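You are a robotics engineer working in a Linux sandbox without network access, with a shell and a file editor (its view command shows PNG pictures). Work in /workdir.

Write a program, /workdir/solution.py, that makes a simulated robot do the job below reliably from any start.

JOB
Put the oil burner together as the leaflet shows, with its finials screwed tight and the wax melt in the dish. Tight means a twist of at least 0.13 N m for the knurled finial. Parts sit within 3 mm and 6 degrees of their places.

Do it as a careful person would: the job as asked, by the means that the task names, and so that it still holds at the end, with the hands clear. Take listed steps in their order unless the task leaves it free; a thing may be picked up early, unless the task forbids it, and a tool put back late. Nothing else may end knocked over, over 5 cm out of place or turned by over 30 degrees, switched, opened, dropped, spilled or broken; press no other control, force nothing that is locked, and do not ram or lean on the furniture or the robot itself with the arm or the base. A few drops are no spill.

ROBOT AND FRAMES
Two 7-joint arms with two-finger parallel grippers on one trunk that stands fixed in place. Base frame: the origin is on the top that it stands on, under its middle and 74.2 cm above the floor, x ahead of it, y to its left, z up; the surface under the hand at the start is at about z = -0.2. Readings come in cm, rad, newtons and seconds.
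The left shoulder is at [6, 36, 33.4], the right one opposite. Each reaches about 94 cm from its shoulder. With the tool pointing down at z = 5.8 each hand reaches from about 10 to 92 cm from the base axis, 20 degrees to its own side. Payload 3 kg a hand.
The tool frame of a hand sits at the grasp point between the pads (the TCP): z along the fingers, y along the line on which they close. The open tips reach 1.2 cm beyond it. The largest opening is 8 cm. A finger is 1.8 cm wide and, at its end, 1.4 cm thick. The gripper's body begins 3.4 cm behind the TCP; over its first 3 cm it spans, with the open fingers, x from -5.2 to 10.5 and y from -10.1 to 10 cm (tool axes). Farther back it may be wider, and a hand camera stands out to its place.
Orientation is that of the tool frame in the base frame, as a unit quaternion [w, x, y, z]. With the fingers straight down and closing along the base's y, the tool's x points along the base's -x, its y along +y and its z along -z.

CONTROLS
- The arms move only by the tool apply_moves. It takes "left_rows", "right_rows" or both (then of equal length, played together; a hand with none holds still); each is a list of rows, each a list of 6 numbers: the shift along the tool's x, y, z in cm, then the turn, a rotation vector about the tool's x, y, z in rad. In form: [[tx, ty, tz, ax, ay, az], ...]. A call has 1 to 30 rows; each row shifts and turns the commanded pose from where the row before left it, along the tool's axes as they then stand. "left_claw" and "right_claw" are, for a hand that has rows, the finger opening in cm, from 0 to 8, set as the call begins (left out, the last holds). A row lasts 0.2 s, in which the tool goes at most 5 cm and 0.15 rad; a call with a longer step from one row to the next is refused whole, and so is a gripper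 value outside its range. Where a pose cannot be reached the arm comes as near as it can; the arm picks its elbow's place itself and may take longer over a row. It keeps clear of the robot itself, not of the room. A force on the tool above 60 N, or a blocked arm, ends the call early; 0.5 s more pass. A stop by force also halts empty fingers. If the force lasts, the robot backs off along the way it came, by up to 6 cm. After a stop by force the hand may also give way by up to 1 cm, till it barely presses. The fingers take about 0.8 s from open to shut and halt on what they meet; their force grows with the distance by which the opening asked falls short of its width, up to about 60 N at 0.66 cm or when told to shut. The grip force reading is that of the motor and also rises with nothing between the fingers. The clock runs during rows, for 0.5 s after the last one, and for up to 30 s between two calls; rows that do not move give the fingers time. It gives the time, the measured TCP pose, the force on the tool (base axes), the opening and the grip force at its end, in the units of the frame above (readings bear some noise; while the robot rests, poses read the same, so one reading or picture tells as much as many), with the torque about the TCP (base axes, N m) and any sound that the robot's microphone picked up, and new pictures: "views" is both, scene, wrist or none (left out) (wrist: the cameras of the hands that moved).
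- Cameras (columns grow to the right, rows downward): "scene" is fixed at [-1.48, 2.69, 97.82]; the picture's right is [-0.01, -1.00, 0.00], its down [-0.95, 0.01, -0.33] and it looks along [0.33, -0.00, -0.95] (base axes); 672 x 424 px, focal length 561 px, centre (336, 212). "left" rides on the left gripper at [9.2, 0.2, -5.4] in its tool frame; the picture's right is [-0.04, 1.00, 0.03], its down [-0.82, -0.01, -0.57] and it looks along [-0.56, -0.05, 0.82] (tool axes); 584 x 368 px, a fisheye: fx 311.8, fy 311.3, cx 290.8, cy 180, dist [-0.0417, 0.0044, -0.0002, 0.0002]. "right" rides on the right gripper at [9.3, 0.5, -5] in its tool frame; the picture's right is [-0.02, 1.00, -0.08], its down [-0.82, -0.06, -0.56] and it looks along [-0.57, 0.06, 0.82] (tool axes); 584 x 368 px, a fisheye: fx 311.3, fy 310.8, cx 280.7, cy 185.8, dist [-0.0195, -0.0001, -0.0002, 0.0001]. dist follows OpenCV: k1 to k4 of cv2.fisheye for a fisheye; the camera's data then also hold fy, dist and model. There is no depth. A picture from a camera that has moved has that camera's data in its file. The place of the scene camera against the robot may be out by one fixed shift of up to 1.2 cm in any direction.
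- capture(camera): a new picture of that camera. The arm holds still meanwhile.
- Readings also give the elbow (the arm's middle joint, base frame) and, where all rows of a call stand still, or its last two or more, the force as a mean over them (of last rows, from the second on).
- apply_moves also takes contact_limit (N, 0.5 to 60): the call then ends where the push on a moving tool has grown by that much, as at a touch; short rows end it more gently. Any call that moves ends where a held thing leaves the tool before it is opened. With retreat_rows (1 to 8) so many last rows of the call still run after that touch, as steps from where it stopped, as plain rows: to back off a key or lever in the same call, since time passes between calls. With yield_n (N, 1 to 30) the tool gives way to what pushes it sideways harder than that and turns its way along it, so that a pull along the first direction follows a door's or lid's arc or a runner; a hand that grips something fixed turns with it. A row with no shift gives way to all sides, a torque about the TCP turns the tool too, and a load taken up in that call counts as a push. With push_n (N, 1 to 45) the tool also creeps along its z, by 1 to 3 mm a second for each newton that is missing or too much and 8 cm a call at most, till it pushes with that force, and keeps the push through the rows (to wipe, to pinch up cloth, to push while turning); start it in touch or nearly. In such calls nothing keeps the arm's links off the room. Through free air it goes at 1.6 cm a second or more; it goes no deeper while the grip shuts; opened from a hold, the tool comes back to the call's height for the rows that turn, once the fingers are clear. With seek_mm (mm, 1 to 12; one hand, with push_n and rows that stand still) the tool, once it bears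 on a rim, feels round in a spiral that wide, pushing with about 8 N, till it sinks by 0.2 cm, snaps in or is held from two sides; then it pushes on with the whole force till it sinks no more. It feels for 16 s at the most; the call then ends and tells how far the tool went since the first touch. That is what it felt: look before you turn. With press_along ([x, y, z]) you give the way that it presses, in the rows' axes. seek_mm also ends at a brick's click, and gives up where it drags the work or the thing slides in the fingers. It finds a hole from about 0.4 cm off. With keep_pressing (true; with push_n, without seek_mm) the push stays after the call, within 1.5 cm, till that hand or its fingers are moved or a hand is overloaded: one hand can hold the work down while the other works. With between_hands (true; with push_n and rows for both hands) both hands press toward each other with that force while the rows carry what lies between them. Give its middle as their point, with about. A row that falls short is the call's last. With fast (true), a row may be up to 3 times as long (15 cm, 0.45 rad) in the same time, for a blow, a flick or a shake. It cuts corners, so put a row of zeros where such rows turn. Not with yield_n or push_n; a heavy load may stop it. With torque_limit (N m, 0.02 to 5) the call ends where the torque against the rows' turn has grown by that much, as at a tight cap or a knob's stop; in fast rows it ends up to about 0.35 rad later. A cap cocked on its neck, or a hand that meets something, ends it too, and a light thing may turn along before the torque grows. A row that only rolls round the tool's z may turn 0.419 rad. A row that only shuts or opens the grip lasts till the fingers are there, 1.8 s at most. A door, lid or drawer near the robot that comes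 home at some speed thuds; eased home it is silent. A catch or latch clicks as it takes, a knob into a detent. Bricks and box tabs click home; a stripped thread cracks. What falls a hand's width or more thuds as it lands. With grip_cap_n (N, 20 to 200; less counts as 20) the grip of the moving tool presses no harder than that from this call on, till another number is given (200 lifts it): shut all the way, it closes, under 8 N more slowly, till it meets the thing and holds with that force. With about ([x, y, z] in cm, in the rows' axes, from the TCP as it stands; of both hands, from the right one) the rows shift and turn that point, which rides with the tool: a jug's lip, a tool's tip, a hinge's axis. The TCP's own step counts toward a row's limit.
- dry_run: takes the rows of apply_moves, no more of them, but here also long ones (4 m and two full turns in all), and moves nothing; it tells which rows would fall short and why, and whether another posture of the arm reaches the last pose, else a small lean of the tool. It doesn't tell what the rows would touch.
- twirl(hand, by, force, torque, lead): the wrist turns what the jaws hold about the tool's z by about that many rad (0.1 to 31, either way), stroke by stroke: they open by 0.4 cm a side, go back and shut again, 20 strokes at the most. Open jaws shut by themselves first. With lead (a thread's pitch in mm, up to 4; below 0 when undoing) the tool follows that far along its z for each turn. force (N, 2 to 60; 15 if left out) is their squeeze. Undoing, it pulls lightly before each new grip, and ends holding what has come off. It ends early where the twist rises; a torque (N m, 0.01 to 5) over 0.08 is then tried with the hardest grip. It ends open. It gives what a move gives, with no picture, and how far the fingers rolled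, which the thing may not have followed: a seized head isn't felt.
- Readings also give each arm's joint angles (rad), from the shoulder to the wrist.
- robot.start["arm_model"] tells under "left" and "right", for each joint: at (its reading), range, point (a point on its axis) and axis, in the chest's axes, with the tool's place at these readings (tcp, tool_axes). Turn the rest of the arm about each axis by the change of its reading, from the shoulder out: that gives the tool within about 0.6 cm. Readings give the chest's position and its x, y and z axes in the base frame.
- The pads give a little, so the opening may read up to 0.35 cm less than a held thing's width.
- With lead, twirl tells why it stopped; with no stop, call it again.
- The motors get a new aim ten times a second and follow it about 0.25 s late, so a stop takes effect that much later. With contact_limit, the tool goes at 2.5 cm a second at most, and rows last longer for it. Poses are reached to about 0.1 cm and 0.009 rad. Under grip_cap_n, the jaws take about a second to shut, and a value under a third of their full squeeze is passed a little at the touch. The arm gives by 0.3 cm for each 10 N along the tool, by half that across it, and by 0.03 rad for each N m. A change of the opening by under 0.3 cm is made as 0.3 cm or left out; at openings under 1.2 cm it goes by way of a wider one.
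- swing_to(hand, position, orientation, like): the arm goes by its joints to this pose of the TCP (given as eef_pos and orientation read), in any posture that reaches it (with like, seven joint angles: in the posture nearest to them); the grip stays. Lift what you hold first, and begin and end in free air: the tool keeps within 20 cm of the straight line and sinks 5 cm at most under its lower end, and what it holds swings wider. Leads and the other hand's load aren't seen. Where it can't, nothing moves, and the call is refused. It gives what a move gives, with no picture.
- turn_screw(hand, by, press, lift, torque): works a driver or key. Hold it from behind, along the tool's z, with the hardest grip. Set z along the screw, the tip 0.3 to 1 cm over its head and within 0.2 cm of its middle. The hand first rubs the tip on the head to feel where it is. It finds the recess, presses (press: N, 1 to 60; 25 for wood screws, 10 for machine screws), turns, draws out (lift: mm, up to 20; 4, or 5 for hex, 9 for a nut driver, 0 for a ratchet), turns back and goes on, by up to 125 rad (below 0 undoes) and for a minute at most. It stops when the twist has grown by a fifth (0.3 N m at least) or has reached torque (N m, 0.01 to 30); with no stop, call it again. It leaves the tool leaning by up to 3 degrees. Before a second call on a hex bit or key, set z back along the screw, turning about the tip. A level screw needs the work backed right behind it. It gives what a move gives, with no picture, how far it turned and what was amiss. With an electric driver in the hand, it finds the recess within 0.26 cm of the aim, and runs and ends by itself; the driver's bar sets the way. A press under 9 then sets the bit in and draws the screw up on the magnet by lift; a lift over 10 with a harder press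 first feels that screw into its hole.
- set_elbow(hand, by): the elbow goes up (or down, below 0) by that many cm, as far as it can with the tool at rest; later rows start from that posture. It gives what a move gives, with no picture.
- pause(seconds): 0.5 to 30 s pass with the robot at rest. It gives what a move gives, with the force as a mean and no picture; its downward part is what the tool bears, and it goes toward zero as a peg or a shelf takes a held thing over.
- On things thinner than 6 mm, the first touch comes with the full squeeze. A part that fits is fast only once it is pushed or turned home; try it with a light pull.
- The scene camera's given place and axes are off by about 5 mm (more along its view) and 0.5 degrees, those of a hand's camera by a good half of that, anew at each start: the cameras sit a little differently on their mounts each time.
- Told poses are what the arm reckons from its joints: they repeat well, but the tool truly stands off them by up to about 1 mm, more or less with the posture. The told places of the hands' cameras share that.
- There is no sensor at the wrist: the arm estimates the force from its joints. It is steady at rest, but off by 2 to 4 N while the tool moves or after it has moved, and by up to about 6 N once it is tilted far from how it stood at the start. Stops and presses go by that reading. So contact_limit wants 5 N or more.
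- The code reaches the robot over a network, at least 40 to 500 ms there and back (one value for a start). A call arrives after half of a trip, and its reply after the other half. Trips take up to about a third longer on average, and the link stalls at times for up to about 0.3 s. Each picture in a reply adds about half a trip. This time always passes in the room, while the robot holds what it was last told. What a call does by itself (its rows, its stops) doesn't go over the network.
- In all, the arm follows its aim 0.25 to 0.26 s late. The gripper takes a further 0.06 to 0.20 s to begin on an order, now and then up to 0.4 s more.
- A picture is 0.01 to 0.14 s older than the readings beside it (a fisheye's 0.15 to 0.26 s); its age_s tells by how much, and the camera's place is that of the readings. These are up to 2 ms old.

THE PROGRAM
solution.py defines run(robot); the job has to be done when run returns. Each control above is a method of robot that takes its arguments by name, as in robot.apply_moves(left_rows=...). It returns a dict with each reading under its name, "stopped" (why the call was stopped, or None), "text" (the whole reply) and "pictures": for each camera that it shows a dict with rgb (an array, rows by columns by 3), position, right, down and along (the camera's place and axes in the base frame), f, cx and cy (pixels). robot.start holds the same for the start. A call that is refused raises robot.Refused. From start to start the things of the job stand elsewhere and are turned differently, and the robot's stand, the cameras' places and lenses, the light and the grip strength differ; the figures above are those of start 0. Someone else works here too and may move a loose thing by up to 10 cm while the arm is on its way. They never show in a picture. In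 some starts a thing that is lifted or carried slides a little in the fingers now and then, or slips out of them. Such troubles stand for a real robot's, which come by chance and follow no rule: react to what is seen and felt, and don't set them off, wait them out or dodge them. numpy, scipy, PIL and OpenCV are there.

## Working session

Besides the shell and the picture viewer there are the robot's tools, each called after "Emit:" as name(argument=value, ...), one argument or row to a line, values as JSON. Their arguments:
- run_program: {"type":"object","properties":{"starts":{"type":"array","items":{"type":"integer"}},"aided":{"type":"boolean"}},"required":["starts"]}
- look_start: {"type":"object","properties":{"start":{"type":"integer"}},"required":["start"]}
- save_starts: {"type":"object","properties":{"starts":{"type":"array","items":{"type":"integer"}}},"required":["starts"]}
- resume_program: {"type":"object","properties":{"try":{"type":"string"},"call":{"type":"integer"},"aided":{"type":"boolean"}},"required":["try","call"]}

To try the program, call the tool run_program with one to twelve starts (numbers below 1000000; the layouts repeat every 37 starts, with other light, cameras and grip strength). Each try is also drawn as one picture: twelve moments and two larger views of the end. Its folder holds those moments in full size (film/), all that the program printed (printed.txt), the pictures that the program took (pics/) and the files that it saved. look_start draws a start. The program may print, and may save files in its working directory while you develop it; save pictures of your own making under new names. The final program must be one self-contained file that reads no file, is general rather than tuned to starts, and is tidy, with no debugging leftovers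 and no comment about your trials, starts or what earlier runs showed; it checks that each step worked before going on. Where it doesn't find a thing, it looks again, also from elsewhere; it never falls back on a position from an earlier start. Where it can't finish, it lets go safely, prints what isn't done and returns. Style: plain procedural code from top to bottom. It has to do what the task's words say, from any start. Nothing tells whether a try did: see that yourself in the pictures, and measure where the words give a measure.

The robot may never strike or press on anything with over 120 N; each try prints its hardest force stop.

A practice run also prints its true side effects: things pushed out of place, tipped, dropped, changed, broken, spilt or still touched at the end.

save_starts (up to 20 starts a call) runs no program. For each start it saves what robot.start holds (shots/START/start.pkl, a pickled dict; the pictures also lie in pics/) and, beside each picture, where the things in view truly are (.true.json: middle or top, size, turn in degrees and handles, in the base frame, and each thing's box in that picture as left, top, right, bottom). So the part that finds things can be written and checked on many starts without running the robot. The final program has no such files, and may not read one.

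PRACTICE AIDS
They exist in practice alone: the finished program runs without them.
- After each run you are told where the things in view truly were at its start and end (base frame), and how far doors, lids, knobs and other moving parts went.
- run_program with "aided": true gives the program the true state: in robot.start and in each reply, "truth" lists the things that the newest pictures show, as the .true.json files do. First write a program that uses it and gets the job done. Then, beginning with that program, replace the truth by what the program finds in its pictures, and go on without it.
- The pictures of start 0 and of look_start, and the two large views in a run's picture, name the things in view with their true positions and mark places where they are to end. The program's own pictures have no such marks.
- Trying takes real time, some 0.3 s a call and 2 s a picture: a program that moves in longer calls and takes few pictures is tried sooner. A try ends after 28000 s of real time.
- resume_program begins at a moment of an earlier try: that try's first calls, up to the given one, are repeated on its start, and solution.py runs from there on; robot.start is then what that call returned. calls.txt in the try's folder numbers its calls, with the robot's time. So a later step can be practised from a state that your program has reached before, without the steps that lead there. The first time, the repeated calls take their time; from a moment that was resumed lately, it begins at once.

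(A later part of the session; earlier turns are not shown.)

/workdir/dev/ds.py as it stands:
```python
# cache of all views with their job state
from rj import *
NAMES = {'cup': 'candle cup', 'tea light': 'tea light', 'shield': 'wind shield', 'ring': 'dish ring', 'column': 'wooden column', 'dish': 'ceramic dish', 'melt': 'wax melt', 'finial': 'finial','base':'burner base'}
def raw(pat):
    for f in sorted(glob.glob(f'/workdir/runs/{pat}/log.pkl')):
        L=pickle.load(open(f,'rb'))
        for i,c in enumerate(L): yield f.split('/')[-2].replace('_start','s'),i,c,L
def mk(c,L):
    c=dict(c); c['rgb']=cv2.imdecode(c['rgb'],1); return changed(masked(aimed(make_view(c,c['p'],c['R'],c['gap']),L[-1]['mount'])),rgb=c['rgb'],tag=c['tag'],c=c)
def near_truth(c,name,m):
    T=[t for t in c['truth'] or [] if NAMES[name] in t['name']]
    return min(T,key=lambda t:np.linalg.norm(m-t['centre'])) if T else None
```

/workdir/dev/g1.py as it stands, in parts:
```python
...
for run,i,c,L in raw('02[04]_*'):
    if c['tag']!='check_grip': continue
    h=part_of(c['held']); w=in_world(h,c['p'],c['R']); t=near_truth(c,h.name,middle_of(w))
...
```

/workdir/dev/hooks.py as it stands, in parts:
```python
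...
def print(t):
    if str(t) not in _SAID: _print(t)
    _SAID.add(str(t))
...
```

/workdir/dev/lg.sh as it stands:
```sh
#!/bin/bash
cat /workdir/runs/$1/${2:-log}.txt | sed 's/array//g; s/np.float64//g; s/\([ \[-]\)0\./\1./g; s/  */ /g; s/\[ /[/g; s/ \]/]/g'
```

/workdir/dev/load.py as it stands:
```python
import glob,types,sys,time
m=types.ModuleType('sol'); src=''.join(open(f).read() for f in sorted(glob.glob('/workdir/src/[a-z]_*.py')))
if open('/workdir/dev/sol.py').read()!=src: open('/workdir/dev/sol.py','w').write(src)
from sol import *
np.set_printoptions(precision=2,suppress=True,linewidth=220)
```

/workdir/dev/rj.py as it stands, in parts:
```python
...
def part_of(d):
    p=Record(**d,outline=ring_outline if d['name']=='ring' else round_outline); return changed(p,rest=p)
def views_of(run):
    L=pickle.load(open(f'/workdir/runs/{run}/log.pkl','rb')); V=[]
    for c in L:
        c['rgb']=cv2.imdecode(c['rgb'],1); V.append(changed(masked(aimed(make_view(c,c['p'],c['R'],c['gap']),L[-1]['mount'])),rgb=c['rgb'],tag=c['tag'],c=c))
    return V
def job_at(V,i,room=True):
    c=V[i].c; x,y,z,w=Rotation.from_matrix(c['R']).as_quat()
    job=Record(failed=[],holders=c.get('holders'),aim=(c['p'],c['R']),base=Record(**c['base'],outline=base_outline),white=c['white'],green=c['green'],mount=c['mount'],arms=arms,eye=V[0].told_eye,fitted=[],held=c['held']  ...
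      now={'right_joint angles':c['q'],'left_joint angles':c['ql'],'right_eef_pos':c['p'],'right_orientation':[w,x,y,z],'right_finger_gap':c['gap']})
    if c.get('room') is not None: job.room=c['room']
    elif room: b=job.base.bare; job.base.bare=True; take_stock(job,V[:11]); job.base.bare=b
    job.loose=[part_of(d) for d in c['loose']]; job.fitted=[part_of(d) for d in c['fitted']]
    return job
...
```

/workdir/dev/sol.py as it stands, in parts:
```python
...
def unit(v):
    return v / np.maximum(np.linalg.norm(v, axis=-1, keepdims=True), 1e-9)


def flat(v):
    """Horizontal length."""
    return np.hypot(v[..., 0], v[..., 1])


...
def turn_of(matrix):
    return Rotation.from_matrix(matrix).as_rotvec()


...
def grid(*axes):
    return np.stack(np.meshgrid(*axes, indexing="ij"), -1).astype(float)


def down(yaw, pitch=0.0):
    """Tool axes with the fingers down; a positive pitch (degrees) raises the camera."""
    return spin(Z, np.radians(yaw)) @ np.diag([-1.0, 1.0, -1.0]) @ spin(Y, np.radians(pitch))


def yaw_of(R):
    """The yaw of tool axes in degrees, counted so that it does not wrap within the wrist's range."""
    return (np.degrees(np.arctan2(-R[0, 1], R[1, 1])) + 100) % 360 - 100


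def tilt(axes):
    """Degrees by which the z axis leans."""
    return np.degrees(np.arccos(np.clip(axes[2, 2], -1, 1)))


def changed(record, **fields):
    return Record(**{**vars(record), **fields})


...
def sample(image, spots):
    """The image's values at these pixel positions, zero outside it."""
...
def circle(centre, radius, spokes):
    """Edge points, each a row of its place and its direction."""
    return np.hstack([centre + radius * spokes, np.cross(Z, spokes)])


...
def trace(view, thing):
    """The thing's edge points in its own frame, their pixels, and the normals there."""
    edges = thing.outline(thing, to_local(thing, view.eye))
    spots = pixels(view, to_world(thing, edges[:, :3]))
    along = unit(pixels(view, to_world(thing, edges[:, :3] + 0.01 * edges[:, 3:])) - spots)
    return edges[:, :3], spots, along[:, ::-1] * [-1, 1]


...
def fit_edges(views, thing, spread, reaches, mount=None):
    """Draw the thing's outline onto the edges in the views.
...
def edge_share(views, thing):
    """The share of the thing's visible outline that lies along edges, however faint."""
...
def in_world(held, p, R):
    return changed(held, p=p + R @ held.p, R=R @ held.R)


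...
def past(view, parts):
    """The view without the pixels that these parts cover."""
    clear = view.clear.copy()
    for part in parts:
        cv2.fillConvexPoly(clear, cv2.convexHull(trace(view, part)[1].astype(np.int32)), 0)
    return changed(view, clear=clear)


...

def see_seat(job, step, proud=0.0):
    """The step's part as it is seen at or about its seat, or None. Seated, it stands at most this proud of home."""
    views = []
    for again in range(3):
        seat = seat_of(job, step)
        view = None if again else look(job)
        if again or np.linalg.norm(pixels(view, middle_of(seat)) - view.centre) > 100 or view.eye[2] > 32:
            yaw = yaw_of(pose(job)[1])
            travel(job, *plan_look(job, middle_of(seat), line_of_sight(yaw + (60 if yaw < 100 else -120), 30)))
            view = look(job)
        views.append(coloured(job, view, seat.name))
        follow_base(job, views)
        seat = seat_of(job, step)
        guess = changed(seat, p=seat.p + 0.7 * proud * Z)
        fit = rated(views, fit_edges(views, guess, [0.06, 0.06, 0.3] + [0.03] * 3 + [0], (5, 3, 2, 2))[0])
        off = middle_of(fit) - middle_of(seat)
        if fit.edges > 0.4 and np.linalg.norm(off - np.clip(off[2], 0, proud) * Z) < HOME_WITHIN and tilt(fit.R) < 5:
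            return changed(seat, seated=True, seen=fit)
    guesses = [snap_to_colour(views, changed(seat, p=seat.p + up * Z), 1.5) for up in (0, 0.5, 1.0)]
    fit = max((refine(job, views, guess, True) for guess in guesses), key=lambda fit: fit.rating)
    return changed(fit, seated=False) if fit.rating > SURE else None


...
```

```bash
cd /workdir/dev; cat > x.py <<'E'
from load import *
import pickle,itertools
O=pickle.load(open('/tmp/gr0.pkl','rb'))+pickle.load(open('/tmp/gr1.pkl','rb'))
def pick(o,a,b,c,near,col=5):
    C=o[col] or o[5]; g=-o[4][2]; M=np.array([f[0] for f in C]); d=M-M[0]
    sg=unit(M[0]-[9.3,.5,-5])
    al=np.maximum(d@g,0); ac=np.linalg.norm(d-al[:,None]*g,axis=1)
    s=np.array([f[3]+a*f[2] for f in C])-b*np.linalg.norm(d,axis=1)-c*ac
    i=s.argmax()
    if np.linalg.norm(np.cross(d[i],sg))<near and o[2]!='column': i=0
    return M[i]-o[3]
res=[]
for a,b,c,near,col in itertools.product((.15,.25,.5),(.1,.2,.3),(0,.1,.2),(.1,.15,.2),(5,6)):
    e=np.array([np.linalg.norm(pick(o,a,b,c,near,col)) for o in O]); u=np.array([np.linalg.norm(o[5][0][0]-o[3])<.25 for o in O])
    res.append(((e>.25).sum(),(e[u]>.25).sum(),(e>.18).sum(),round(np.sqrt((e**2).mean()),3),a,b,c,near,col))
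for r in sorted(res)[:14]: print(*r)
for r in [r for r in sorted(res) if r[-1]==6][:4]: print(*r)
for o in O:
    e=pick(o,.25,.2,0,.15)
    if np.linalg.norm(e)>.2: print(*o[:3],e,o[3]-o[5][0][0])
E
python3 x.py | sed 's/\([ \[-]\)0\./\1./g; s/  */ /g'
cat > b1.py <<'E'
from ds import *
out=[]; b0={}
for run,i,c,L in raw(sys.argv[1]):
    T=[t for t in c['truth'] or [] if 'burner base' in t['name']]
    if i>=11 and run not in b0 and T: b0[run]=np.array(T[0]['centre'])-c['base']['p']
    if c['tag'] not in('check_grip','see_seat') or not T: continue
    old=Record(**c['base'],outline=base_outline)
    if flat(c['p']-old.p)>8 and c['tag']=='check_grip': continue
    v=mk(c,L); parts=[part_of(d) for d in c['fitted']]+([in_world(part_of(c['held']),v.p,v.R)] if c['held'] else [])
    views=[past(v,parts)]; span=(0,-.5,.5,-1,1); fits=[]
    for shift in grid(span, span, 0).reshape(-1, 3):
        fit, _ = fit_edges(views, changed(old, p=old.p + shift), [0.1, 0.1, 0, 0, 0, 0.01, 0], (7, 4, 2, 2))
        pts,sp,_=trace(views[0],fit); cl=sample(views[0].clear,sp)
        fits.append((fit.p-old.p,edge_share(views,fit),cl[:56].reshape(4,14).sum(1),cl.sum()))
    out.append((run,i,c['tag'],c['held'] and c['held']['name'],len(c['fitted']),np.array(T[0]['centre'])-b0[run]-old.p,fits))
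pickle.dump(out,open('/tmp/b%s.pkl'%sys.argv[2],'wb'))
E
(python3 b1.py '024_start[1-2]*' 0 & python3 b1.py '024_start[3-9]*' 1; wait)
```

```text
6 1 11 .111 .15 .2 0 .15 5
6 1 11 .111 .25 .3 0 .15 5
6 1 12 .111 .25 .2 0 .15 5
7 1 12 .114 .15 .2 0 .2 5
7 1 12 .12 .15 .3 0 .15 5
7 1 13 .115 .25 .2 0 .2 5
7 2 14 .113 .25 .3 0 .1 5
8 1 13 .115 .25 .3 0 .2 5
8 1 14 .118 .5 .3 0 .15 5
8 2 15 .122 .15 .3 0 .1 5
9 1 14 .117 .15 .1 .1 .15 5
9 1 14 .124 .15 .3 0 .2 5
9 1 15 .125 .25 .1 .1 .15 5
9 2 15 .119 .5 .1 0 .15 5
13 1 17 .149 .5 .2 .1 .15 6
13 1 17 .149 .5 .3 0 .15 6
13 1 17 .156 .5 .3 .1 .15 6
13 1 19 .149 .5 .2 .1 .1 6
024s23 76 finial [-.12 -.02 .21] [.47 .01 .44]
024s3 55 finial [ .41 . -.29] [-.41 -. .29]
024s33 69 finial [ .35 -.03 -.42] [-.35 .03 .42]
024s55 48 finial [-.25 -.03 .15] [.74 .04 .56]
020s30 38 shield [-. -.16 .13] [ . .16 -.13]
024s19 77 finial [ .45 -.03 -.46] [-.45 .03 .46]
024s23 26 tea light [-.22 -.01 -.15] [ .08 .01 -.01]
024s3 54 finial [ .17 -.01 -.12] [-.29 .02 .39]
024s3 56 finial [ .35 -.01 -.32] [-.35 .01 .32]
```

```bash
cd /workdir/dev; cat > b2.py <<'E'
from load import *
import pickle,itertools
O=pickle.load(open('/tmp/b0.pkl','rb'))+pickle.load(open('/tmp/b1.pkl','rb'))
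T=np.array([flat(o[5]) for o in O]); print(len(O),np.percentile(T,[50,90,99,100]))
for o in O:
    F=o[6]; b=max(F,key=lambda f:f[1]-.12*flat(f[0]))
    if flat(o[5])>.22 or flat(b[0]-o[5])>.2: print(*o[:5],'true',o[5][:2],'first',F[0][0][:2],round(F[0][1],2),'best',b[0][:2],round(b[1],2),b[2].round())
for pen,th in itertools.product((.12,.25,.4,.6),(.45,.6,.7)):
    e=[]
    for o in O:
        F=o[6]; sc=lambda f:f[1]-pen*flat(f[0]); b=F[0] if sc(F[0])>.8 else max(F,key=sc)
        e.append(flat((b[0] if sc(b)>th else 0)-o[5]))
    e=np.array(e); print(pen,th,(e>.15).sum(),(e>.2).sum(),(e>.3).sum(),round(np.sqrt((e**2).mean()),3))
E
python3 b2.py | sed 's/\([ \[-]\)0\./\1./g; s/  */ /g'
```

```text
368 [.04 .12 .37 .77]
024s19 71 check_grip finial 9 true [.12 .09] first [-.07 -.02] .96 best [-.07 -.02] .96 [ . 3. 14. 14.]
024s23 77 check_grip finial 9 true [-.2 -.27] first [-.08 -.08] .54 best [-.09 -.41] .72 [ 1. . 14. 14.]
024s23 86 check_grip dish 10 true [-.08 .06] first [-.04 -.13] .95 best [-.04 -.13] .95 [ 7. . 14. 14.]
024s23 87 check_grip dish 10 true [-.04 .2 ] first [-.02 -.07] .97 best [-.02 -.07] .97 [ 7. . 14. 14.]
024s23 94 check_grip melt 11 true [-.02 .13] first [.04 .14] .74 best [.05 .37] .91 [14. 14. 2. .]
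024s23 95 see_seat None 11 true [-.07 -.24] first [ .02 -.03] .92 best [ .02 -.03] .92 [13. 14. . .]
024s25 23 check_grip tea light 1 true [-.32 .01] first [-.01 -.06] .54 best [-.01 -.06] .54 [ . 14. 14. 14.]
024s25 24 check_grip tea light 1 true [-.31 .07] first [ .24 -.06] .38 best [-.36 .51] .5 [14. 14. . 14.]
024s3 48 check_grip finial 7 true [-.07 .09] first [-. .04] .78 best [-.5 .03] .9 [. 3. . 3.]
024s3 49 see_seat None 7 true [.43 .06] first [-. .01] .98 best [-. .01] .98 [. 1. . 3.]
024s3 50 see_seat None 7 true [ .34 -.05] first [ .02 -.03] .69 best [ .39 -. ] .92 [14. 9. . 14.]
024s5 60 see_seat None 9 true [-.03 .17] first [-.05 -.06] .94 best [-.05 -.06] .94 [ 7. . 14. 14.]
024s5 61 see_seat None 9 true [-.08 .13] first [ .03 -.12] .94 best [ .03 -.12] .94 [13. . 3. 14.]
024s5 67 check_grip dish 10 true [-.11 .25] first [-.15 .02] .48 best [-.12 -.51] .61 [ . 4. 14. 7.]
024s5 68 check_grip dish 10 true [.02 .76] first [-.03 -. ] .66 best [-.03 -. ] .66 [ . 5. 14. 4.]
024s5 69 check_grip dish 10 true [.04 .77] first [-.01 -. ] .64 best [-.01 -. ] .64 [ . 5. 14. 4.]
024s5 73 check_grip dish 10 true [.06 .77] first [.12 .02] .49 best [.12 .55] .92 [13. . . 14.]
024s5 74 see_seat None 10 true [-.06 .22] first [.04 .06] .98 best [.04 .06] .98 [12. . . 14.]
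024s9 53 check_grip ring 6 true [ .05 -.03] first [-.15 . ] .93 best [-.15 . ] .93 [ . 6. 14. 6.]
024s9 58 see_seat None 7 true [ .25 -.05] first [-. -.01] .98 best [-. -.01] .98 [. 5. . 1.]
024s9 59 see_seat None 7 true [ .25 -.04] first [ .1 -.07] .83 best [ .44 -.08] .89 [14. 4. . 14.]
0.12 .45 31 17 7 .112
0.12 .6 30 17 6 .105
0.12 .7 30 18 7 .106
0.25 .45 31 17 7 .112
0.25 .6 30 17 6 .105
0.25 .7 30 18 7 .106
0.4 .45 30 16 5 .103
0.4 .6 29 17 6 .104
0.4 .7 29 17 7 .11
0.6 .45 30 17 5 .103
0.6 .6 29 17 7 .111
0.6 .7 29 17 8 .111
```

```bash
cd /workdir/dev; cat > b3.py <<'E'
from ds import *
O=pickle.load(open('/tmp/b0.pkl','rb'))+pickle.load(open('/tmp/b1.pkl','rb'))
for run in sorted({o[0] for o in O}):
    L=pickle.load(open('/workdir/runs/'+run.replace('s','_start')+'/log.pkl','rb'))
    c=L[11]; b0=[np.array(t['centre'])-c['base']['p'] for c in L[11:15] for t in c['truth'] if 'burner base' in t['name']][0]
    E=[];A=[];
    for o in O:
        if o[0]!=run: continue
        b=max(o[6],key=lambda f:f[1]-.12*flat(f[0]))
        if b[1]<.85 or b[3]<20: continue
        e=(b[0]-o[5]-b0)[:2]; c=L[o[1]]; R=down(yaw_of(c['R']))[:2,:2]
        vis=b[2]; side=np.array([(vis[0]-vis[2])/(vis[0]+vis[2]+.1),(vis[1]-vis[3])/(vis[1]+vis[3]+.1)])
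        E+=list(e); A+=list(np.c_[np.eye(2),R,side])
    x=np.linalg.lstsq(np.vstack([A,.3*np.eye(5)]),np.r_[E,np.zeros(5)],rcond=None)[0]
    print(run,len(E)//2,'b0',b0[:2],'world',x[:2],'tool',x[2:4],'side',x[4:],'rms',np.sqrt(np.mean(np.square(E))).round(3),np.std(E-np.array(A)@x).round(3))
E
python3 b3.py | sed 's/\([ \[-]\)0\./\1./g; s/  */ /g'; ./lg.sh 024_start25 | sed -n '28,62p' | cut -c1-200
```

```text
024s1 24 b0 [-.01 .07] world [-.02 -.08] tool [ .02 -.01] side [.01] rms .08 .043
024s19 30 b0 [.04 .05] world [-.08 -.07] tool [.01 .01] side [.02] rms .099 .044
024s23 31 b0 [.05 .02] world [-.02 -.02] tool [ .01 -.01] side [.04] rms .073 .058
024s25 24 b0 [.01 .06] world [-.04 -.03] tool [ . -.02] side [.01] rms .058 .047
024s3 24 b0 [ .01 -. ] world [ .01 -. ] tool [.01 .02] side [-.02] rms .045 .039
024s30 13 b0 [-.06 -.04] world [.08 .04] tool [.03 .02] side [-.04] rms .07 .027
024s32 28 b0 [.03 .01] world [-.04 -.01] tool [. .01] side [.03] rms .047 .035
024s33 27 b0 [.05 .01] world [-.04 -.03] tool [-.02 -.01] side [.01] rms .053 .039
024s5 24 b0 [-. -.06] world [.03 .02] tool [.02 . ] side [.04] rms .067 .053
024s55 27 b0 [-.01 -.03] world [-.01 .01] tool [ .03 -.01] side [.02] rms .044 .034
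024s7 28 b0 [-.01 .08] world [-. -.04] tool [.02 .02] side [-.01] rms .049 .022
024s9 26 b0 [.04 .07] world [-.03 -.05] tool [-.01 .01] side [.04] rms .071 .051
88 sight #12 cup[19.42 -2.54 .88] t0 c0.85 e0.72 err[.02 .06 -.02] T0
88 GRASP cup[19.45 -2.57 .88] t0 c0.91 e0.74 err[.05 .03 -.02] T0 direct True room 1.50 tilt 10.00 cost .29
96 stop [19.52 -2.49 3.09] [-1.2, 2.5, 1.2] ['contact_limit'] []
97 stop [19.53 -2.44 3.05] [-1.8, 1.6, 1.9] ['contact_limit'] []
99 stop [19.47 -2.46 3.04] [-1.7, 2.1, 2.5] ['contact_limit'] []
99 SETBACK take_hold the hand met something on its way
114 sight #13 cup[24.03 -5.77 .88] t0 c0.88 e0.77 err[-.07 .03 -.02] T0
127 sight #14 cup[24.09 -5.79 .88] t0 c0.76 e0.77 err[-.01 .01 -.02] T0
127 GRASP cup[24.06 -5.78 .88] t0 c0.85 e0.78 err[-.04 .02 -.02] T0 direct True room 1.50 tilt 10.00 cost .24
138 held 4.06 cup[23.99 -5.87 .87] t0 c0.85 e0.78 err[-.11 -.07 -.03] T0
146 grip #15 [. . .] [. . .] cup[27.1 9.79 12.65] t0 c0.85 e0.78 err[-.1 -.01 -.05] T0
146 base True [.01 .02 .] .88
155 grip #16 [. . .] [. . .] cup[27.14 9.86 3.95] t0 c0.85 e0.78 err[-.16 -.04 -.05] T0
160 stop [27.27 9.86 3.6] [.0, .6, 2.8] ['contact_limit'] []
160 lower .01
166 base True [.01 -.03 .] .80
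166 SEAT #17 (True, ([.01, . , -.05]), 'cup[27.23 9.83 2.31] t0 c0.66 e0.63 err[-.07 -.07 -.09] T0')
174 sight #18 tea light[10.11 3. -.] t0 c0.49 e0.75 err[-.09 .1 -.] T0
183 sight #19 tea light[10.13 2.96 -.] t0 c0.75 e0.80 err[-.07 .06 -.] T0
183 GRASP tea light[10.13 2.97 -.] t0 c0.65 e0.78 err[-.07 .07 -.] T0 direct False room 1.08 tilt 50.00 cost 6.98
192 held 3.31 tea light[10.1 2.99 -.01] t0 c0.65 e0.78 err[-. -.01 -.01] T0
202 grip #20 [. . .] [. . .] tea light[33.35 -4.38 4.79] t0 c0.65 e0.78 err[.05 .02 -.01] T0
208 stop [33.48 -4.13 2.24] [3.0, 1.4, 1.2] ['contact_limit'] []
208 lower -.02
214 ASIDE tea light[33.26 -4.43 .84] t0 c0.65 e0.78 err[-.04 -.03 -.06] T0
220 sight #21 tea light[33.33 -4.42 .84] t0 c0.52 e0.75 err[.03 -.02 -.06] T0
226 sight #22 tea light[33.26 -4.45 .84] t0 c0.46 e0.69 err[-.04 -.05 -.06] T0
226 GRASP tea light[33.32 -4.43 .84] t0 c0.52 e0.69 err[.02 -.03 -.06] T0 direct True room 1.50 tilt 10.00 cost .28
236 held 3.28 tea light[33.3 -4.38 .81] t1 c0.52 e0.69 err[-. .02 -.09] T0
244 grip #23 [. . .] [. . .] tea light[27.3 9.81 12.55] t0 c0.52 e0.69 err[. .01 -.05] T1
244 base True [-.01 -.06 .] .54
250 grip #24 [.06 -.01 -.21] [. 1.09 -.] tea light[27.26 9.76 5.23] t1 c0.52 e0.50 err[.06 -.04 .13] T1
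256 stop [27.12 9.73 5.23] [-1.4, 2.4, 3.1] ['contact_limit'] []
258 stop [27.14 9.76 5.22] [-1.8, 2.7, 3.8] ['contact_limit'] []
258 lower .58
```

```bash
cd /workdir/dev; ./lg.sh 024_start25 | sed -n '63,76p' | cut -c1-200; cat > x.py <<'E'
from ds import *
V=views_of('024_start25'); ims=[]
for i in (15,17,23,24,25):
    c=V[i].c; print(i,[ (t['centre'],t['turn']) for t in c['truth'] if 'burner base' in t['name']],c['base']['p'],np.degrees(turn_of(c['base']['R'])[2]))
for i in (23,24):
    job=job_at(V,i); v=V[i]; im=v.rgb[...,::-1].copy()
    for q in trace(v,job.base)[1]: cv2.circle(im,tuple(np.round(q).astype(int)),1,(0,0,255),-1)
    ims.append(im)
cv2.imwrite('/tmp/a.png',np.hstack(ims))
E
python3 x.py
```

```text
274 stop [27.08 10.13 4.76] [.4, -.5, .7] ['push_n', 'seek_mm', 'press_along'] ['the right tool went since the first touch: [-.04, .34, -.44]']
275 stop [27.07 10.14 4.74] [.7, -.7, 1.4] ['contact_limit'] []
275 lower .10
281 base True [-.02 .13 .] .97
281 SEAT #25 (True, ([. , .05, .05]), 'tea light[27.18 9.96 3.44] t1 c0.49 e0.60 err[.08 -.14 .04] T0')
294 sight #26 shield[12.81 -17.38 1.82] t0 c0.71 e0.80 err[.01 .02 .02] T0
299 sight #27 shield[12.77 -17.36 1.82] t0 c0.86 e0.79 err[-.03 .04 .02] T0
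299 GRASP shield[12.79 -17.37 1.82] t0 c0.80 e0.78 err[-.01 .03 .02] T0 direct False room 1.50 tilt 30.00 cost 4.36
307 held 4.91 shield[12.83 -17.38 1.82] t0 c0.80 e0.78 err[.03 .02 .02] T0
314 grip #28 [. . .] [. . .] shield[35.63 -3.94 6.57] t0 c0.80 e0.78 err[.03 -.04 -.03] T0
320 stop [35.67 -3.89 4.85] [.1, 2.5, 1.7] ['contact_limit'] []
320 lower .00
324 ASIDE shield[35.6 -3.98 2.65] t0 c0.80 e0.78 err[. .02 -.05] T0
328 sight #29 shield[35.56 -4.01 2.65] t0 c0.79 e0.74 err[-.04 -.01 -.05] T0Traceback (most recent call last):
  File "/workdir/dev/x.py", line 4, in <module>
    c=V[i].c; print(i,[ (t['centre'],t['turn']) for t in c['truth'] if 'burner base' in t['name']],c['base']['p'],np.degrees(turn_of(c['base']['R'])[2]))
                                     ~^^^^^^^^
KeyError: 'turn'
```

View /tmp/a.png

```text
The path /tmp/a.png does not exist. Please provide a valid path.
```

```bash
cd /workdir/dev; sed -i "s/(t\['centre'\],t\['turn'\])/(t['centre'],t.get('turn_deg',t.get('yaw')))/" x.py; python3 x.py
```

```text
15 [([27.2, 9.9, 5.0], -90.0)] [27.19  9.84  1.52] -0.6062397903456416
17 [([27.2, 9.9, 5.0], -90.0)] [27.2   9.86  1.52] -0.5348648506920959
23 [([26.9, 9.9, 5.4], -90.0)] [27.21  9.83  1.52] -0.48076982533647233
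24 [([26.9, 9.9, 5.4], -90.0)] [27.2   9.77  1.52] -0.46795489536628365
25 [([27.2, 9.9, 5.0], -90.0)] [27.2   9.77  1.52] -0.46795489536628365
```

View /tmp/a.png

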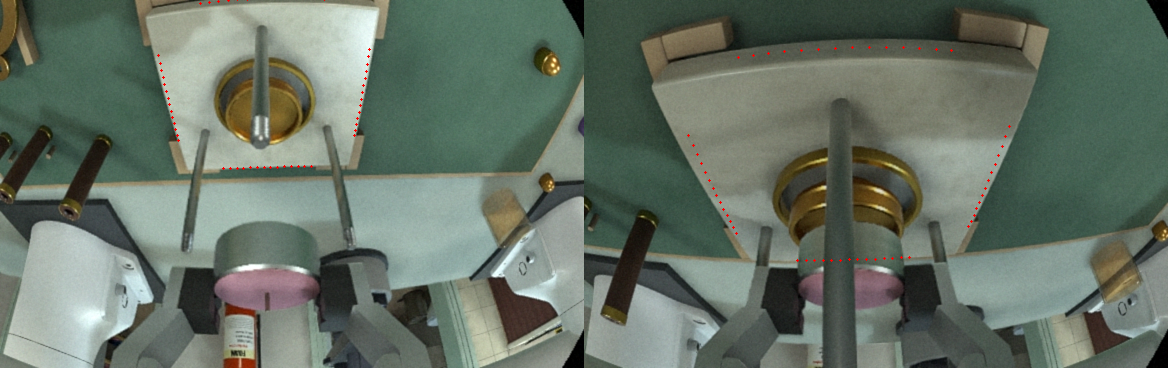

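```bash
cd /workdir/dev; cat > x.py <<'E'
from ds import *
last={}
for run,i,c,L in raw('02[04]_*'):
    for t in c['truth'] or []:
        if 'burner base' in t['name']:
            if abs(t['centre'][2]-last.get(run,t['centre'][2]))>.11 or t['tilt']>0: print(run,i,c['tag'],round(c['clock']),t['centre'],t['tilt'],c['p'],round(yaw_of(c['R'])),round(tilt(-c['R'])))
            last[run]=t['centre'][2]
V=views_of('024_start25')
for i in range(17,25):
    c=V[i].c; print(i,c['tag'],round(c['clock']),c['p'],round(yaw_of(c['R'])),round(tilt(-c['R'])),[ (t['centre'],t['tilt']) for t in c['truth'] if 'burner base' in t['name']])
E
python3 x.py; ./lg.sh 024_start25 trace | awk '$2>165 && $2<245' | cut -c1-210
```

```text
020s18 50 close_in 584 [28.6, 4.6, 6.1] 4 [39.01 -9.05 11.01] 89 1
020s18 51 close_in 588 [28.6, 4.6, 6.1] 4 [39.45 -9.2   8.59] 50 10
020s18 52 check_grip 602 [28.6, 4.6, 6.1] 4 [26.29  8.14 14.03] 52 10
020s18 53 see_seat 624 [28.6, 4.6, 6.1] 4 [25.85  7.59 18.21] 53 10
020s18 54 see_seat 640 [28.6, 4.4, 5.6] 0 [26.27  8.11 14.12] -90 0
024s25 21 close_in 220 [26.9, 9.9, 5.4] 4 [33.85 -4.51 10.49] 135 0
024s25 22 close_in 226 [26.9, 9.9, 5.4] 4 [34.44 -3.98  8.6 ] 200 10
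024s25 23 check_grip 244 [26.9, 9.9, 5.4] 4 [27.26  9.81 14.  ] 179 10
024s25 24 check_grip 250 [26.9, 9.9, 5.4] 4 [27.14  9.75  6.48] 179 10
024s25 25 see_seat 281 [27.2, 9.9, 5.0] 0 [27.07 10.09 13.83] 181 11
17 see_seat 166 [27.29  9.88 13.81] 180 10 [([27.2, 9.9, 5.0], 0)]
18 close_in 174 [13.61 -0.21 12.43] 135 10 [([27.2, 9.9, 5.0], 0)]
19 close_in 183 [11.93  7.94  5.58] 70 50 [([27.2, 9.9, 5.0], 0)]
20 check_grip 202 [33.53 -4.09  6.21] 60 50 [([27.2, 9.9, 5.0], 0)]
21 close_in 220 [33.85 -4.51 10.49] 135 0 [([26.9, 9.9, 5.4], 4)]
22 close_in 226 [34.44 -3.98  8.6 ] 200 10 [([26.9, 9.9, 5.4], 4)]
23 check_grip 244 [27.26  9.81 14.  ] 179 10 [([26.9, 9.9, 5.4], 4)]
24 check_grip 250 [27.14  9.75  6.48] 179 10 [([26.9, 9.9, 5.4], 4)]
66 165.3 put_home/let_go 5[-1.45 -.03 -8.04 . . .] {} p[27.27 9.91 13.77] q[.63 .26 .47 2.33 .07 .67 -2.1] F[-.5 1.2 .5] M[-.16 -.06 .03] g4.76 []
67 166.4 see_seat/look 1[. . . . . .] {'views': 'wrist'} p[27.29 9.88 13.81] q[.63 .26 .47 2.33 .07 .67 -2.1] F[-.2 1.1 .5] M[-.15 -.02 .] g4.76 []
68 171.4 travel/follow 17[-8.57 13.4 2.82 .13 . .77] {} p[13.62 -.21 12.42] q[.79 -.1 .63 2.85 .65 .33 -1.55] F[.1 2.1 2.] M[-.26 .02 -.05] g4.76 []
69 173.0 close_in/set_gap 1[. . . . . .] {'right_claw': 5.100058922199425, 'grip_cap_n': 25} p[13.61 -.21 12.43] q[.79 -.1 .63 2.85 .65 .33 -1.55] F[. 2.1 2.] M[-.25 .01 -.06] g5.07 []
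70 174.0 close_in/look 1[. . . . . .] {'views': 'wrist'} p[13.61 -.21 12.43] q[.79 -.1 .63 2.85 .65 .33 -1.55] F[-.1 1.7 1.9] M[-.22 . -.06] g5.07 []
71 180.6 travel/follow 23[-16.22 -4.24 4.42 -.36 .8 1.23] {} p[11.91 7.93 5.65] q[.77 .82 .66 1.88 -.27 1.48 .41] F[1.9 3.4 -1.] M[-.15 .23 -.17] g5.07 []
72 182.2 close_in/travel set_elbow 1[0 0 0 0 0 0] {'hand': 'right', 'by': 2.781702659109719} p[11.92 7.95 5.58] q[1.1 .7 .3 1.89 -.04 1.45 .22] F[1.6 2. -2.1] M[-.16 .21 -.1] g5.07 []
73 183.2 close_in/look 1[. . . . . .] {'views': 'wrist'} p[11.93 7.94 5.58] q[1.1 .7 .3 1.89 -.04 1.45 .22] F[1.4 2.1 -2.] M[-.16 .2 -.08] g5.07 []
74 186.7 take_hold/settle 11[.06 -.02 5.4 . . -.] {'contact_limit': 8} p[10.46 3.95 2.25] q[1.12 .69 .28 2.03 -.03 1.31 .22] F[.3 2. -2.6] M[-.12 .12 -.09] g5.07 []
75 187.7 take_hold/settle 1[-.04 -.01 -. -. -. -.] {'contact_limit': 8} p[10.47 3.97 2.26] q[1.12 .69 .28 2.03 -.03 1.31 .22] F[.2 2.2 -2.3] M[-.12 .1 -.08] g5.07 []
76 188.7 take_hold/settle 1[-.04 -.01 .01 -. . -.] {'contact_limit': 8} p[10.52 4.06 2.12] q[1.12 .69 .28 2.03 -.03 1.31 .22] F[-.5 1.2 -1.8] M[-.01 .06 -.01] g5.07 []
77 190.5 take_hold/settle 5[.01 -. 1.1 -. . -.] {'contact_limit': 8} p[10.21 3.3 1.42] q[1.12 .69 .28 2.05 -.03 1.28 .22] F[1. 1.1 -1.5] M[.02 .12 -.21] g5.07 []
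78 192.5 take_hold/set_gap 1[. . . . . .] {'right_claw': .0, 'grip_cap_n': 25} p[10.21 3.31 1.41] q[1.12 .69 .28 2.05 -.03 1.28 .22] F[1. .9 -1.4] M[.03 .13 -.22] g3.31 []
79 194.1 try_step/fetch 4[1.15 -. -.96 . . .] {'contact_limit': 15} p[10.24 3.26 2.97] q[1.11 .65 .29 2.07 -.02 1.3 .22] F[2. 1.3 -3.7] M[-.26 .22 -.4] g3.31 []
80 195.6 fetch/draw_back 3[-. . -5. . . .] {} p[11.54 6.87 6.12] q[1.11 .66 .29 1.94 -.02 1.43 .22] F[1.3 .1 -2.] M[-.01 . -.04] g3.31 []
81 200.9 travel/follow 17[.63 -25.46 .68 -.14 -. .12] {} p[33.53 -4.11 6.16] q[.51 .66 .41 1.97 -.31 1.47 .1] F[1.8 2. .] M[-.05 .07 -.07] g3.31 []
82 201.9 check_grip/look 1[. . . . . .] {'views': 'wrist'} p[33.53 -4.09 6.21] q[.51 .66 .41 1.97 -.31 1.47 .1] F[1.9 2. -.1] M[-.06 .08 -.07] g3.31 []
83 204.3 fetch/set_aside 6[-2.26 .03 1.93 -. -. .] {'contact_limit': 8} p[33.49 -4.13 3.18] q[.52 .73 .39 1.95 -.34 1.42 .12] F[2.6 2.2 .4] M[.03 .09 -.09] g3.31 []
84 205.9 set_aside/lower 4[-.29 . .24 . . .] {'contact_limit': 6} p[33.5 -4.12 2.86] q[.53 .74 .39 1.94 -.34 1.42 .12] F[2.4 1.3 -.1] M[.05 .08 -.1] g3.31 []
85 208.4 set_aside/lower 10[-.84 . .71 . . .] {'contact_limit': 6} p[33.48 -4.13 2.24] q[.53 .75 .39 1.94 -.34 1.41 .12] F[3. 1.4 1.2] M[.08 .16 -.18] g3.31 [] STOP stopped in row 8 (right hand): the force on t
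86 210.1 let_go/set_gap 1[. . . . . .] {'right_claw': 4.100058922199425, 'grip_cap_n': 25} p[33.48 -4.13 2.24] q[.53 .75 .39 1.94 -.34 1.41 .12] F[3. 1.2 .8] M[.11 .15 -.17] g4.1 []
87 212.2 set_aside/let_go 3[. -.01 -2. . . .] {} p[34.35 -2.85 3.43] q[.54 .76 .39 1.89 -.33 1.46 .11] F[1.2 1.5 -.6] M[-.04 -.07 -.08] g4.1 []
88 213.6 set_aside/let_go 3[.03 .02 -4.52 . -. -.] {} p[35.95 -.02 6.47] q[.56 .76 .4 1.77 -.32 1.55 .09] F[-.2 -4.4 -1.] M[.35 .25 .18] g4.1 []
89 217.9 travel/follow 14[4.07 3.73 -2.11 .49 -.62 -1.32] {} p[33.84 -4.52 10.49] q[-.04 .17 .83 2.65 -.33 .4 -1.26] F[.7 1.5 -.4] M[-.15 .13 -.04] g4.1 []
90 219.1 close_in/set_gap 1[. . . . . .] {'right_claw': 5.100058922199425, 'grip_cap_n': 25} p[33.84 -4.51 10.49] q[-.04 .17 .83 2.65 -.33 .4 -1.26] F[.9 1.9 -.3] M[-.19 .16 -.04] g5.11 []
91 220.2 close_in/look 1[. . . . . .] {'views': 'wrist'} p[33.85 -4.51 10.49] q[-.04 .17 .83 2.65 -.33 .4 -1.26] F[.7 1.6 -.4] M[-.16 .13 -.04] g5.11 []
92 223.7 travel/follow 10[.55 -.82 1.8 -.08 -.13 -1.14] {} p[34.45 -3.99 8.65] q[-.25 .42 .98 2.5 -.5 .63 -2.32] F[-.2 1.6 .3] M[-.01 -.07 .03] g5.11 []
93 225.2 close_in/travel set_elbow 1[0 0 0 0 0 0] {'hand': 'right', 'by': 2.117104477287448} p[34.45 -3.99 8.6] q[.08 .29 .7 2.52 -.21 .57 -2.53] F[.3 1.7 .] M[-.14 .02 .02] g5.11 []
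94 226.1 close_in/look 1[. . . . . .] {'views': 'wrist'} p[34.44 -3.98 8.6] q[.08 .29 .7 2.52 -.21 .57 -2.52] F[.5 1.7 -.2] M[-.15 .05 .02] g5.11 []
95 229.8 take_hold/settle 11[-.06 .03 5.38 . . -.01] {'contact_limit': 8} p[33.44 -4.32 3.35] q[.19 .43 .56 2.52 -.38 .45 -2.4] F[.2 .5 .8] M[.02 .18 .04] g5.11 []
96 231.6 take_hold/settle 5[.02 .02 1.11 . . -.] {'contact_limit': 8} p[33.25 -4.39 2.27] q[.21 .46 .53 2.51 -.41 .42 -2.38] F[.1 .6 1.7] M[.06 -.08 .16] g5.11 []
97 232.5 take_hold/settle 1[.02 .02 .01 . . -.] {'contact_limit': 8} p[33.27 -4.38 2.29] q[.21 .46 .53 2.51 -.42 .42 -2.38] F[-.4 .7 1.7] M[.04 -.11 .17] g5.11 []
98 233.5 take_hold/settle 1[.02 .02 .01 . -. .] {'contact_limit': 8} p[33.26 -4.38 2.28] q[.21 .46 .53 2.51 -.42 .42 -2.38] F[-.4 1. 1.9] M[.02 -.12 .17] g5.11 []
99 235.9 take_hold/set_gap 1[. . . . . .] {'right_claw': .0, 'grip_cap_n': 25} p[33.27 -4.4 2.26] q[.2 .47 .53 2.51 -.41 .43 -2.4] F[-.6 .7 1.2] M[.04 -.07 .18] g3.28 []
100 237.5 try_step/fetch 4[-.26 . -1.48 . . .] {'contact_limit': 15} p[33.25 -4.49 3.75] q[.16 .42 .58 2.53 -.37 .45 -2.42] F[.4 1. -1.5] M[.02 .09 .01] g3.28 []
101 238.9 fetch/draw_back 3[. . -5. . . .] {} p[34.07 -4.2 8.66] q[.04 .28 .73 2.54 -.21 .56 -2.54] F[1.5 2. -1.4] M[-.13 .18 -.1] g3.28 []
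102 243.1 travel/follow 14[-4.7 -14.77 -4.72 .05 . .36] {} p[27.26 9.8 13.99] q[.26 .33 .83 2.33 -.14 .68 -1.94] F[-.3 1.7 1.3] M[-.04 -.02 .12] g3.28 []
103 244.1 check_grip/look 1[. . . . . .] {'views': 'wrist'} p[27.26 9.81 14.] q[.26 .33 .83 2.32 -.14 .68 -1.94] F[-.2 1.6 1.5] M[-.04 -.02 .12] g3.28 []
```

```bash
cd /workdir/dev; ./lg.sh 020_start18 | awk '$1>500 && $1<590' | cut -c1-170 | tail -22; ./lg.sh 020_start18 trace | awk '$2>560 && $2<585' | sed 's/ q\[[^]]*\]//' | cut -c1-170
```

```text
546 SCREWED
547 base True [.02 -.01 .] .93
547 SEAT #46 (True, ([-. , . , .11]), 'finial[33.14 4.51 10.79] t0 c0.31 e0.58 err[.04 .01 .09] T0')
553 sight #47 finial[18.34 -34.22 .87] t0 c0.84 e0.72 err[-.06 .08 .07] T0
555 sight #48 finial[18.47 -34.25 .87] t0 c0.84 e0.63 err[.07 .05 .07] T0
555 GRASP finial[18.42 -34.33 .87] t0 c0.90 e0.68 err[.02 -.03 .07] T0 direct False room .86 tilt 50.00 cost 7.73
565 stop [18.71 -34.04 1.57] [-2.3, .0, -2.3] ['contact_limit'] ["right hand out of reach, approached as far as the arm can: row 1 (row 1: the arm would meet the robot's 
566 held 1.80 finial[21.35 -31.83 4.14] t0 c0.90 e0.68 err[-.05 -.03 .04] T0
570 grip #49 [-.08 -. -.13] [. -11.85 -.] finial[38.73 -10.03 5.78] t12 c0.90 e0.76 err[.03 -.13 -.02] T0
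576 stop [38.8 -9.7 2.43] [-1.9, -1.0, -1.3] ['contact_limit'] []
576 lower -.13
579 ASIDE finial[38.74 -10.01 1.71] t0 c0.90 e0.76 err[.04 .09 .01] T0
584 sight #50 finial[38.74 -10.06 1.71] t0 c0.81 e0.63 err[.04 .04 .01] T0
588 sight #51 finial[38.72 -10.08 1.71] t0 c0.78 e0.71 err[.02 .02 .01] T0
588 GRASP finial[38.72 -10.08 1.71] t0 c0.85 e0.68 err[.02 .02 .01] T0 direct True room 1.50 tilt 10.00 cost .20
264 560.9 pick_up/settle 9[.01 -.01 2.22 -. . -.] {'contact_limit': 8} p[18.7 -34.03 1.58] F[-2.4 1. -1.7] M[-.01 .01 -.13] g3.11 []
265 561.7 pick_up/settle 1[-. -.02 .05 . -. .] {'contact_limit': 8} p[18.71 -34.03 1.58] F[-2.6 .8 -1.9] M[-.02 .01 -.14] g3.11 []
266 562.6 pick_up/settle 1[-. -.01 .05 . -. .] {'contact_limit': 8} p[18.71 -34.03 1.58] F[-2.6 .7 -1.8] M[. .01 -.15] g3.11 []
267 564.2 pick_up/set_gap 1[. . . . . .] {'right_claw': .0, 'grip_cap_n': 25} p[18.71 -34.04 1.57] F[-2.5 -.1 -2.2] M[-.06 -.09 -.16] g1.8 []
268 565.1 fetch/pick_up 3[1.15 -.01 -.91 . -. .] {'contact_limit': 15} p[18.71 -34.04 1.57] F[-2.3 . -2.3] M[-.07 -.07 -.17] g1.8 ["right hand out of reach, approached as
269 566.3 pick_up/draw_back 3[. -. -5. . . .] {} p[21.67 -31.56 4.85] F[-3. -1.3 -2.6] M[-.14 .13 -.18] g1.8 []
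270 569.0 travel/follow 8[-16.97 -3.3 -22.75 .56 .01 -.47] {} p[38.82 -9.52 6.5] F[-1.4 -1.9 -3.9] M[-.25 .02 -.12] g1.8 []
271 569.8 check_grip/look 1[. . . . . .] {'views': 'wrist'} p[38.8 -9.55 6.5] F[-1.8 -1.6 -4.3] M[-.3 .06 -.12] g1.8 []
272 572.0 fetch/set_aside 6[-2.17 -. 1.91 -. .03 -.] {'contact_limit': 8} p[38.8 -9.66 3.66] F[-2.8 .1 -1.4] M[-.09 -.09 -.08] g1.8 []
273 573.4 set_aside/lower 4[-.34 -. .26 . . .] {'contact_limit': 6} p[38.8 -9.74 3.18] F[-3.8 .2 -3.7] M[-.31 .01 -.03] g1.8 []
274 575.7 set_aside/lower 10[-.87 -. .68 . . .] {'contact_limit': 6} p[38.8 -9.7 2.43] F[-1.9 -1. -1.3] M[-.05 .13 -.18] g1.8 [] STOP stopped in row 8 (right hand): the f
275 576.7 let_go/set_gap 1[. . . . . .] {'right_claw': 2.5334736990831903, 'grip_cap_n': 25} p[38.8 -9.7 2.43] F[-2. -1.1 -1.6] M[-.05 .12 -.17] g2.5 []
276 578.0 set_aside/let_go 3[-.01 -. -2. . . .] {} p[39.08 -8.45 3.57] F[-.1 -7.4 -2.8] M[.28 .17 .05] g2.5 []
277 579.2 set_aside/let_go 3[-.15 .06 -4.79 -.01 .01 .01] {} p[39.6 -4.47 6.55] F[-.7 -5.9 -.2] M[.38 .34 -.02] g2.5 []
278 582.2 travel/follow 9[5.72 .66 -2.61 .1 -.89 -.2] {} p[39.03 -9.06 11.03] F[-1.2 -.3 -2.3] M[-.06 -.19 -.09] g2.5 []
279 583.3 close_in/set_gap 1[. . . . . .] {'right_claw': 3.13347369908319, 'grip_cap_n': 25} p[39.01 -9.05 11.02] F[-1. . -2.] M[-.08 -.17 -.13] g3.1 []
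280 584.1 close_in/look 1[. . . . . .] {'views': 'wrist'} p[39.01 -9.05 11.01] F[-.9 . -1.8] M[-.07 -.18 -.12] g3.1 []
```

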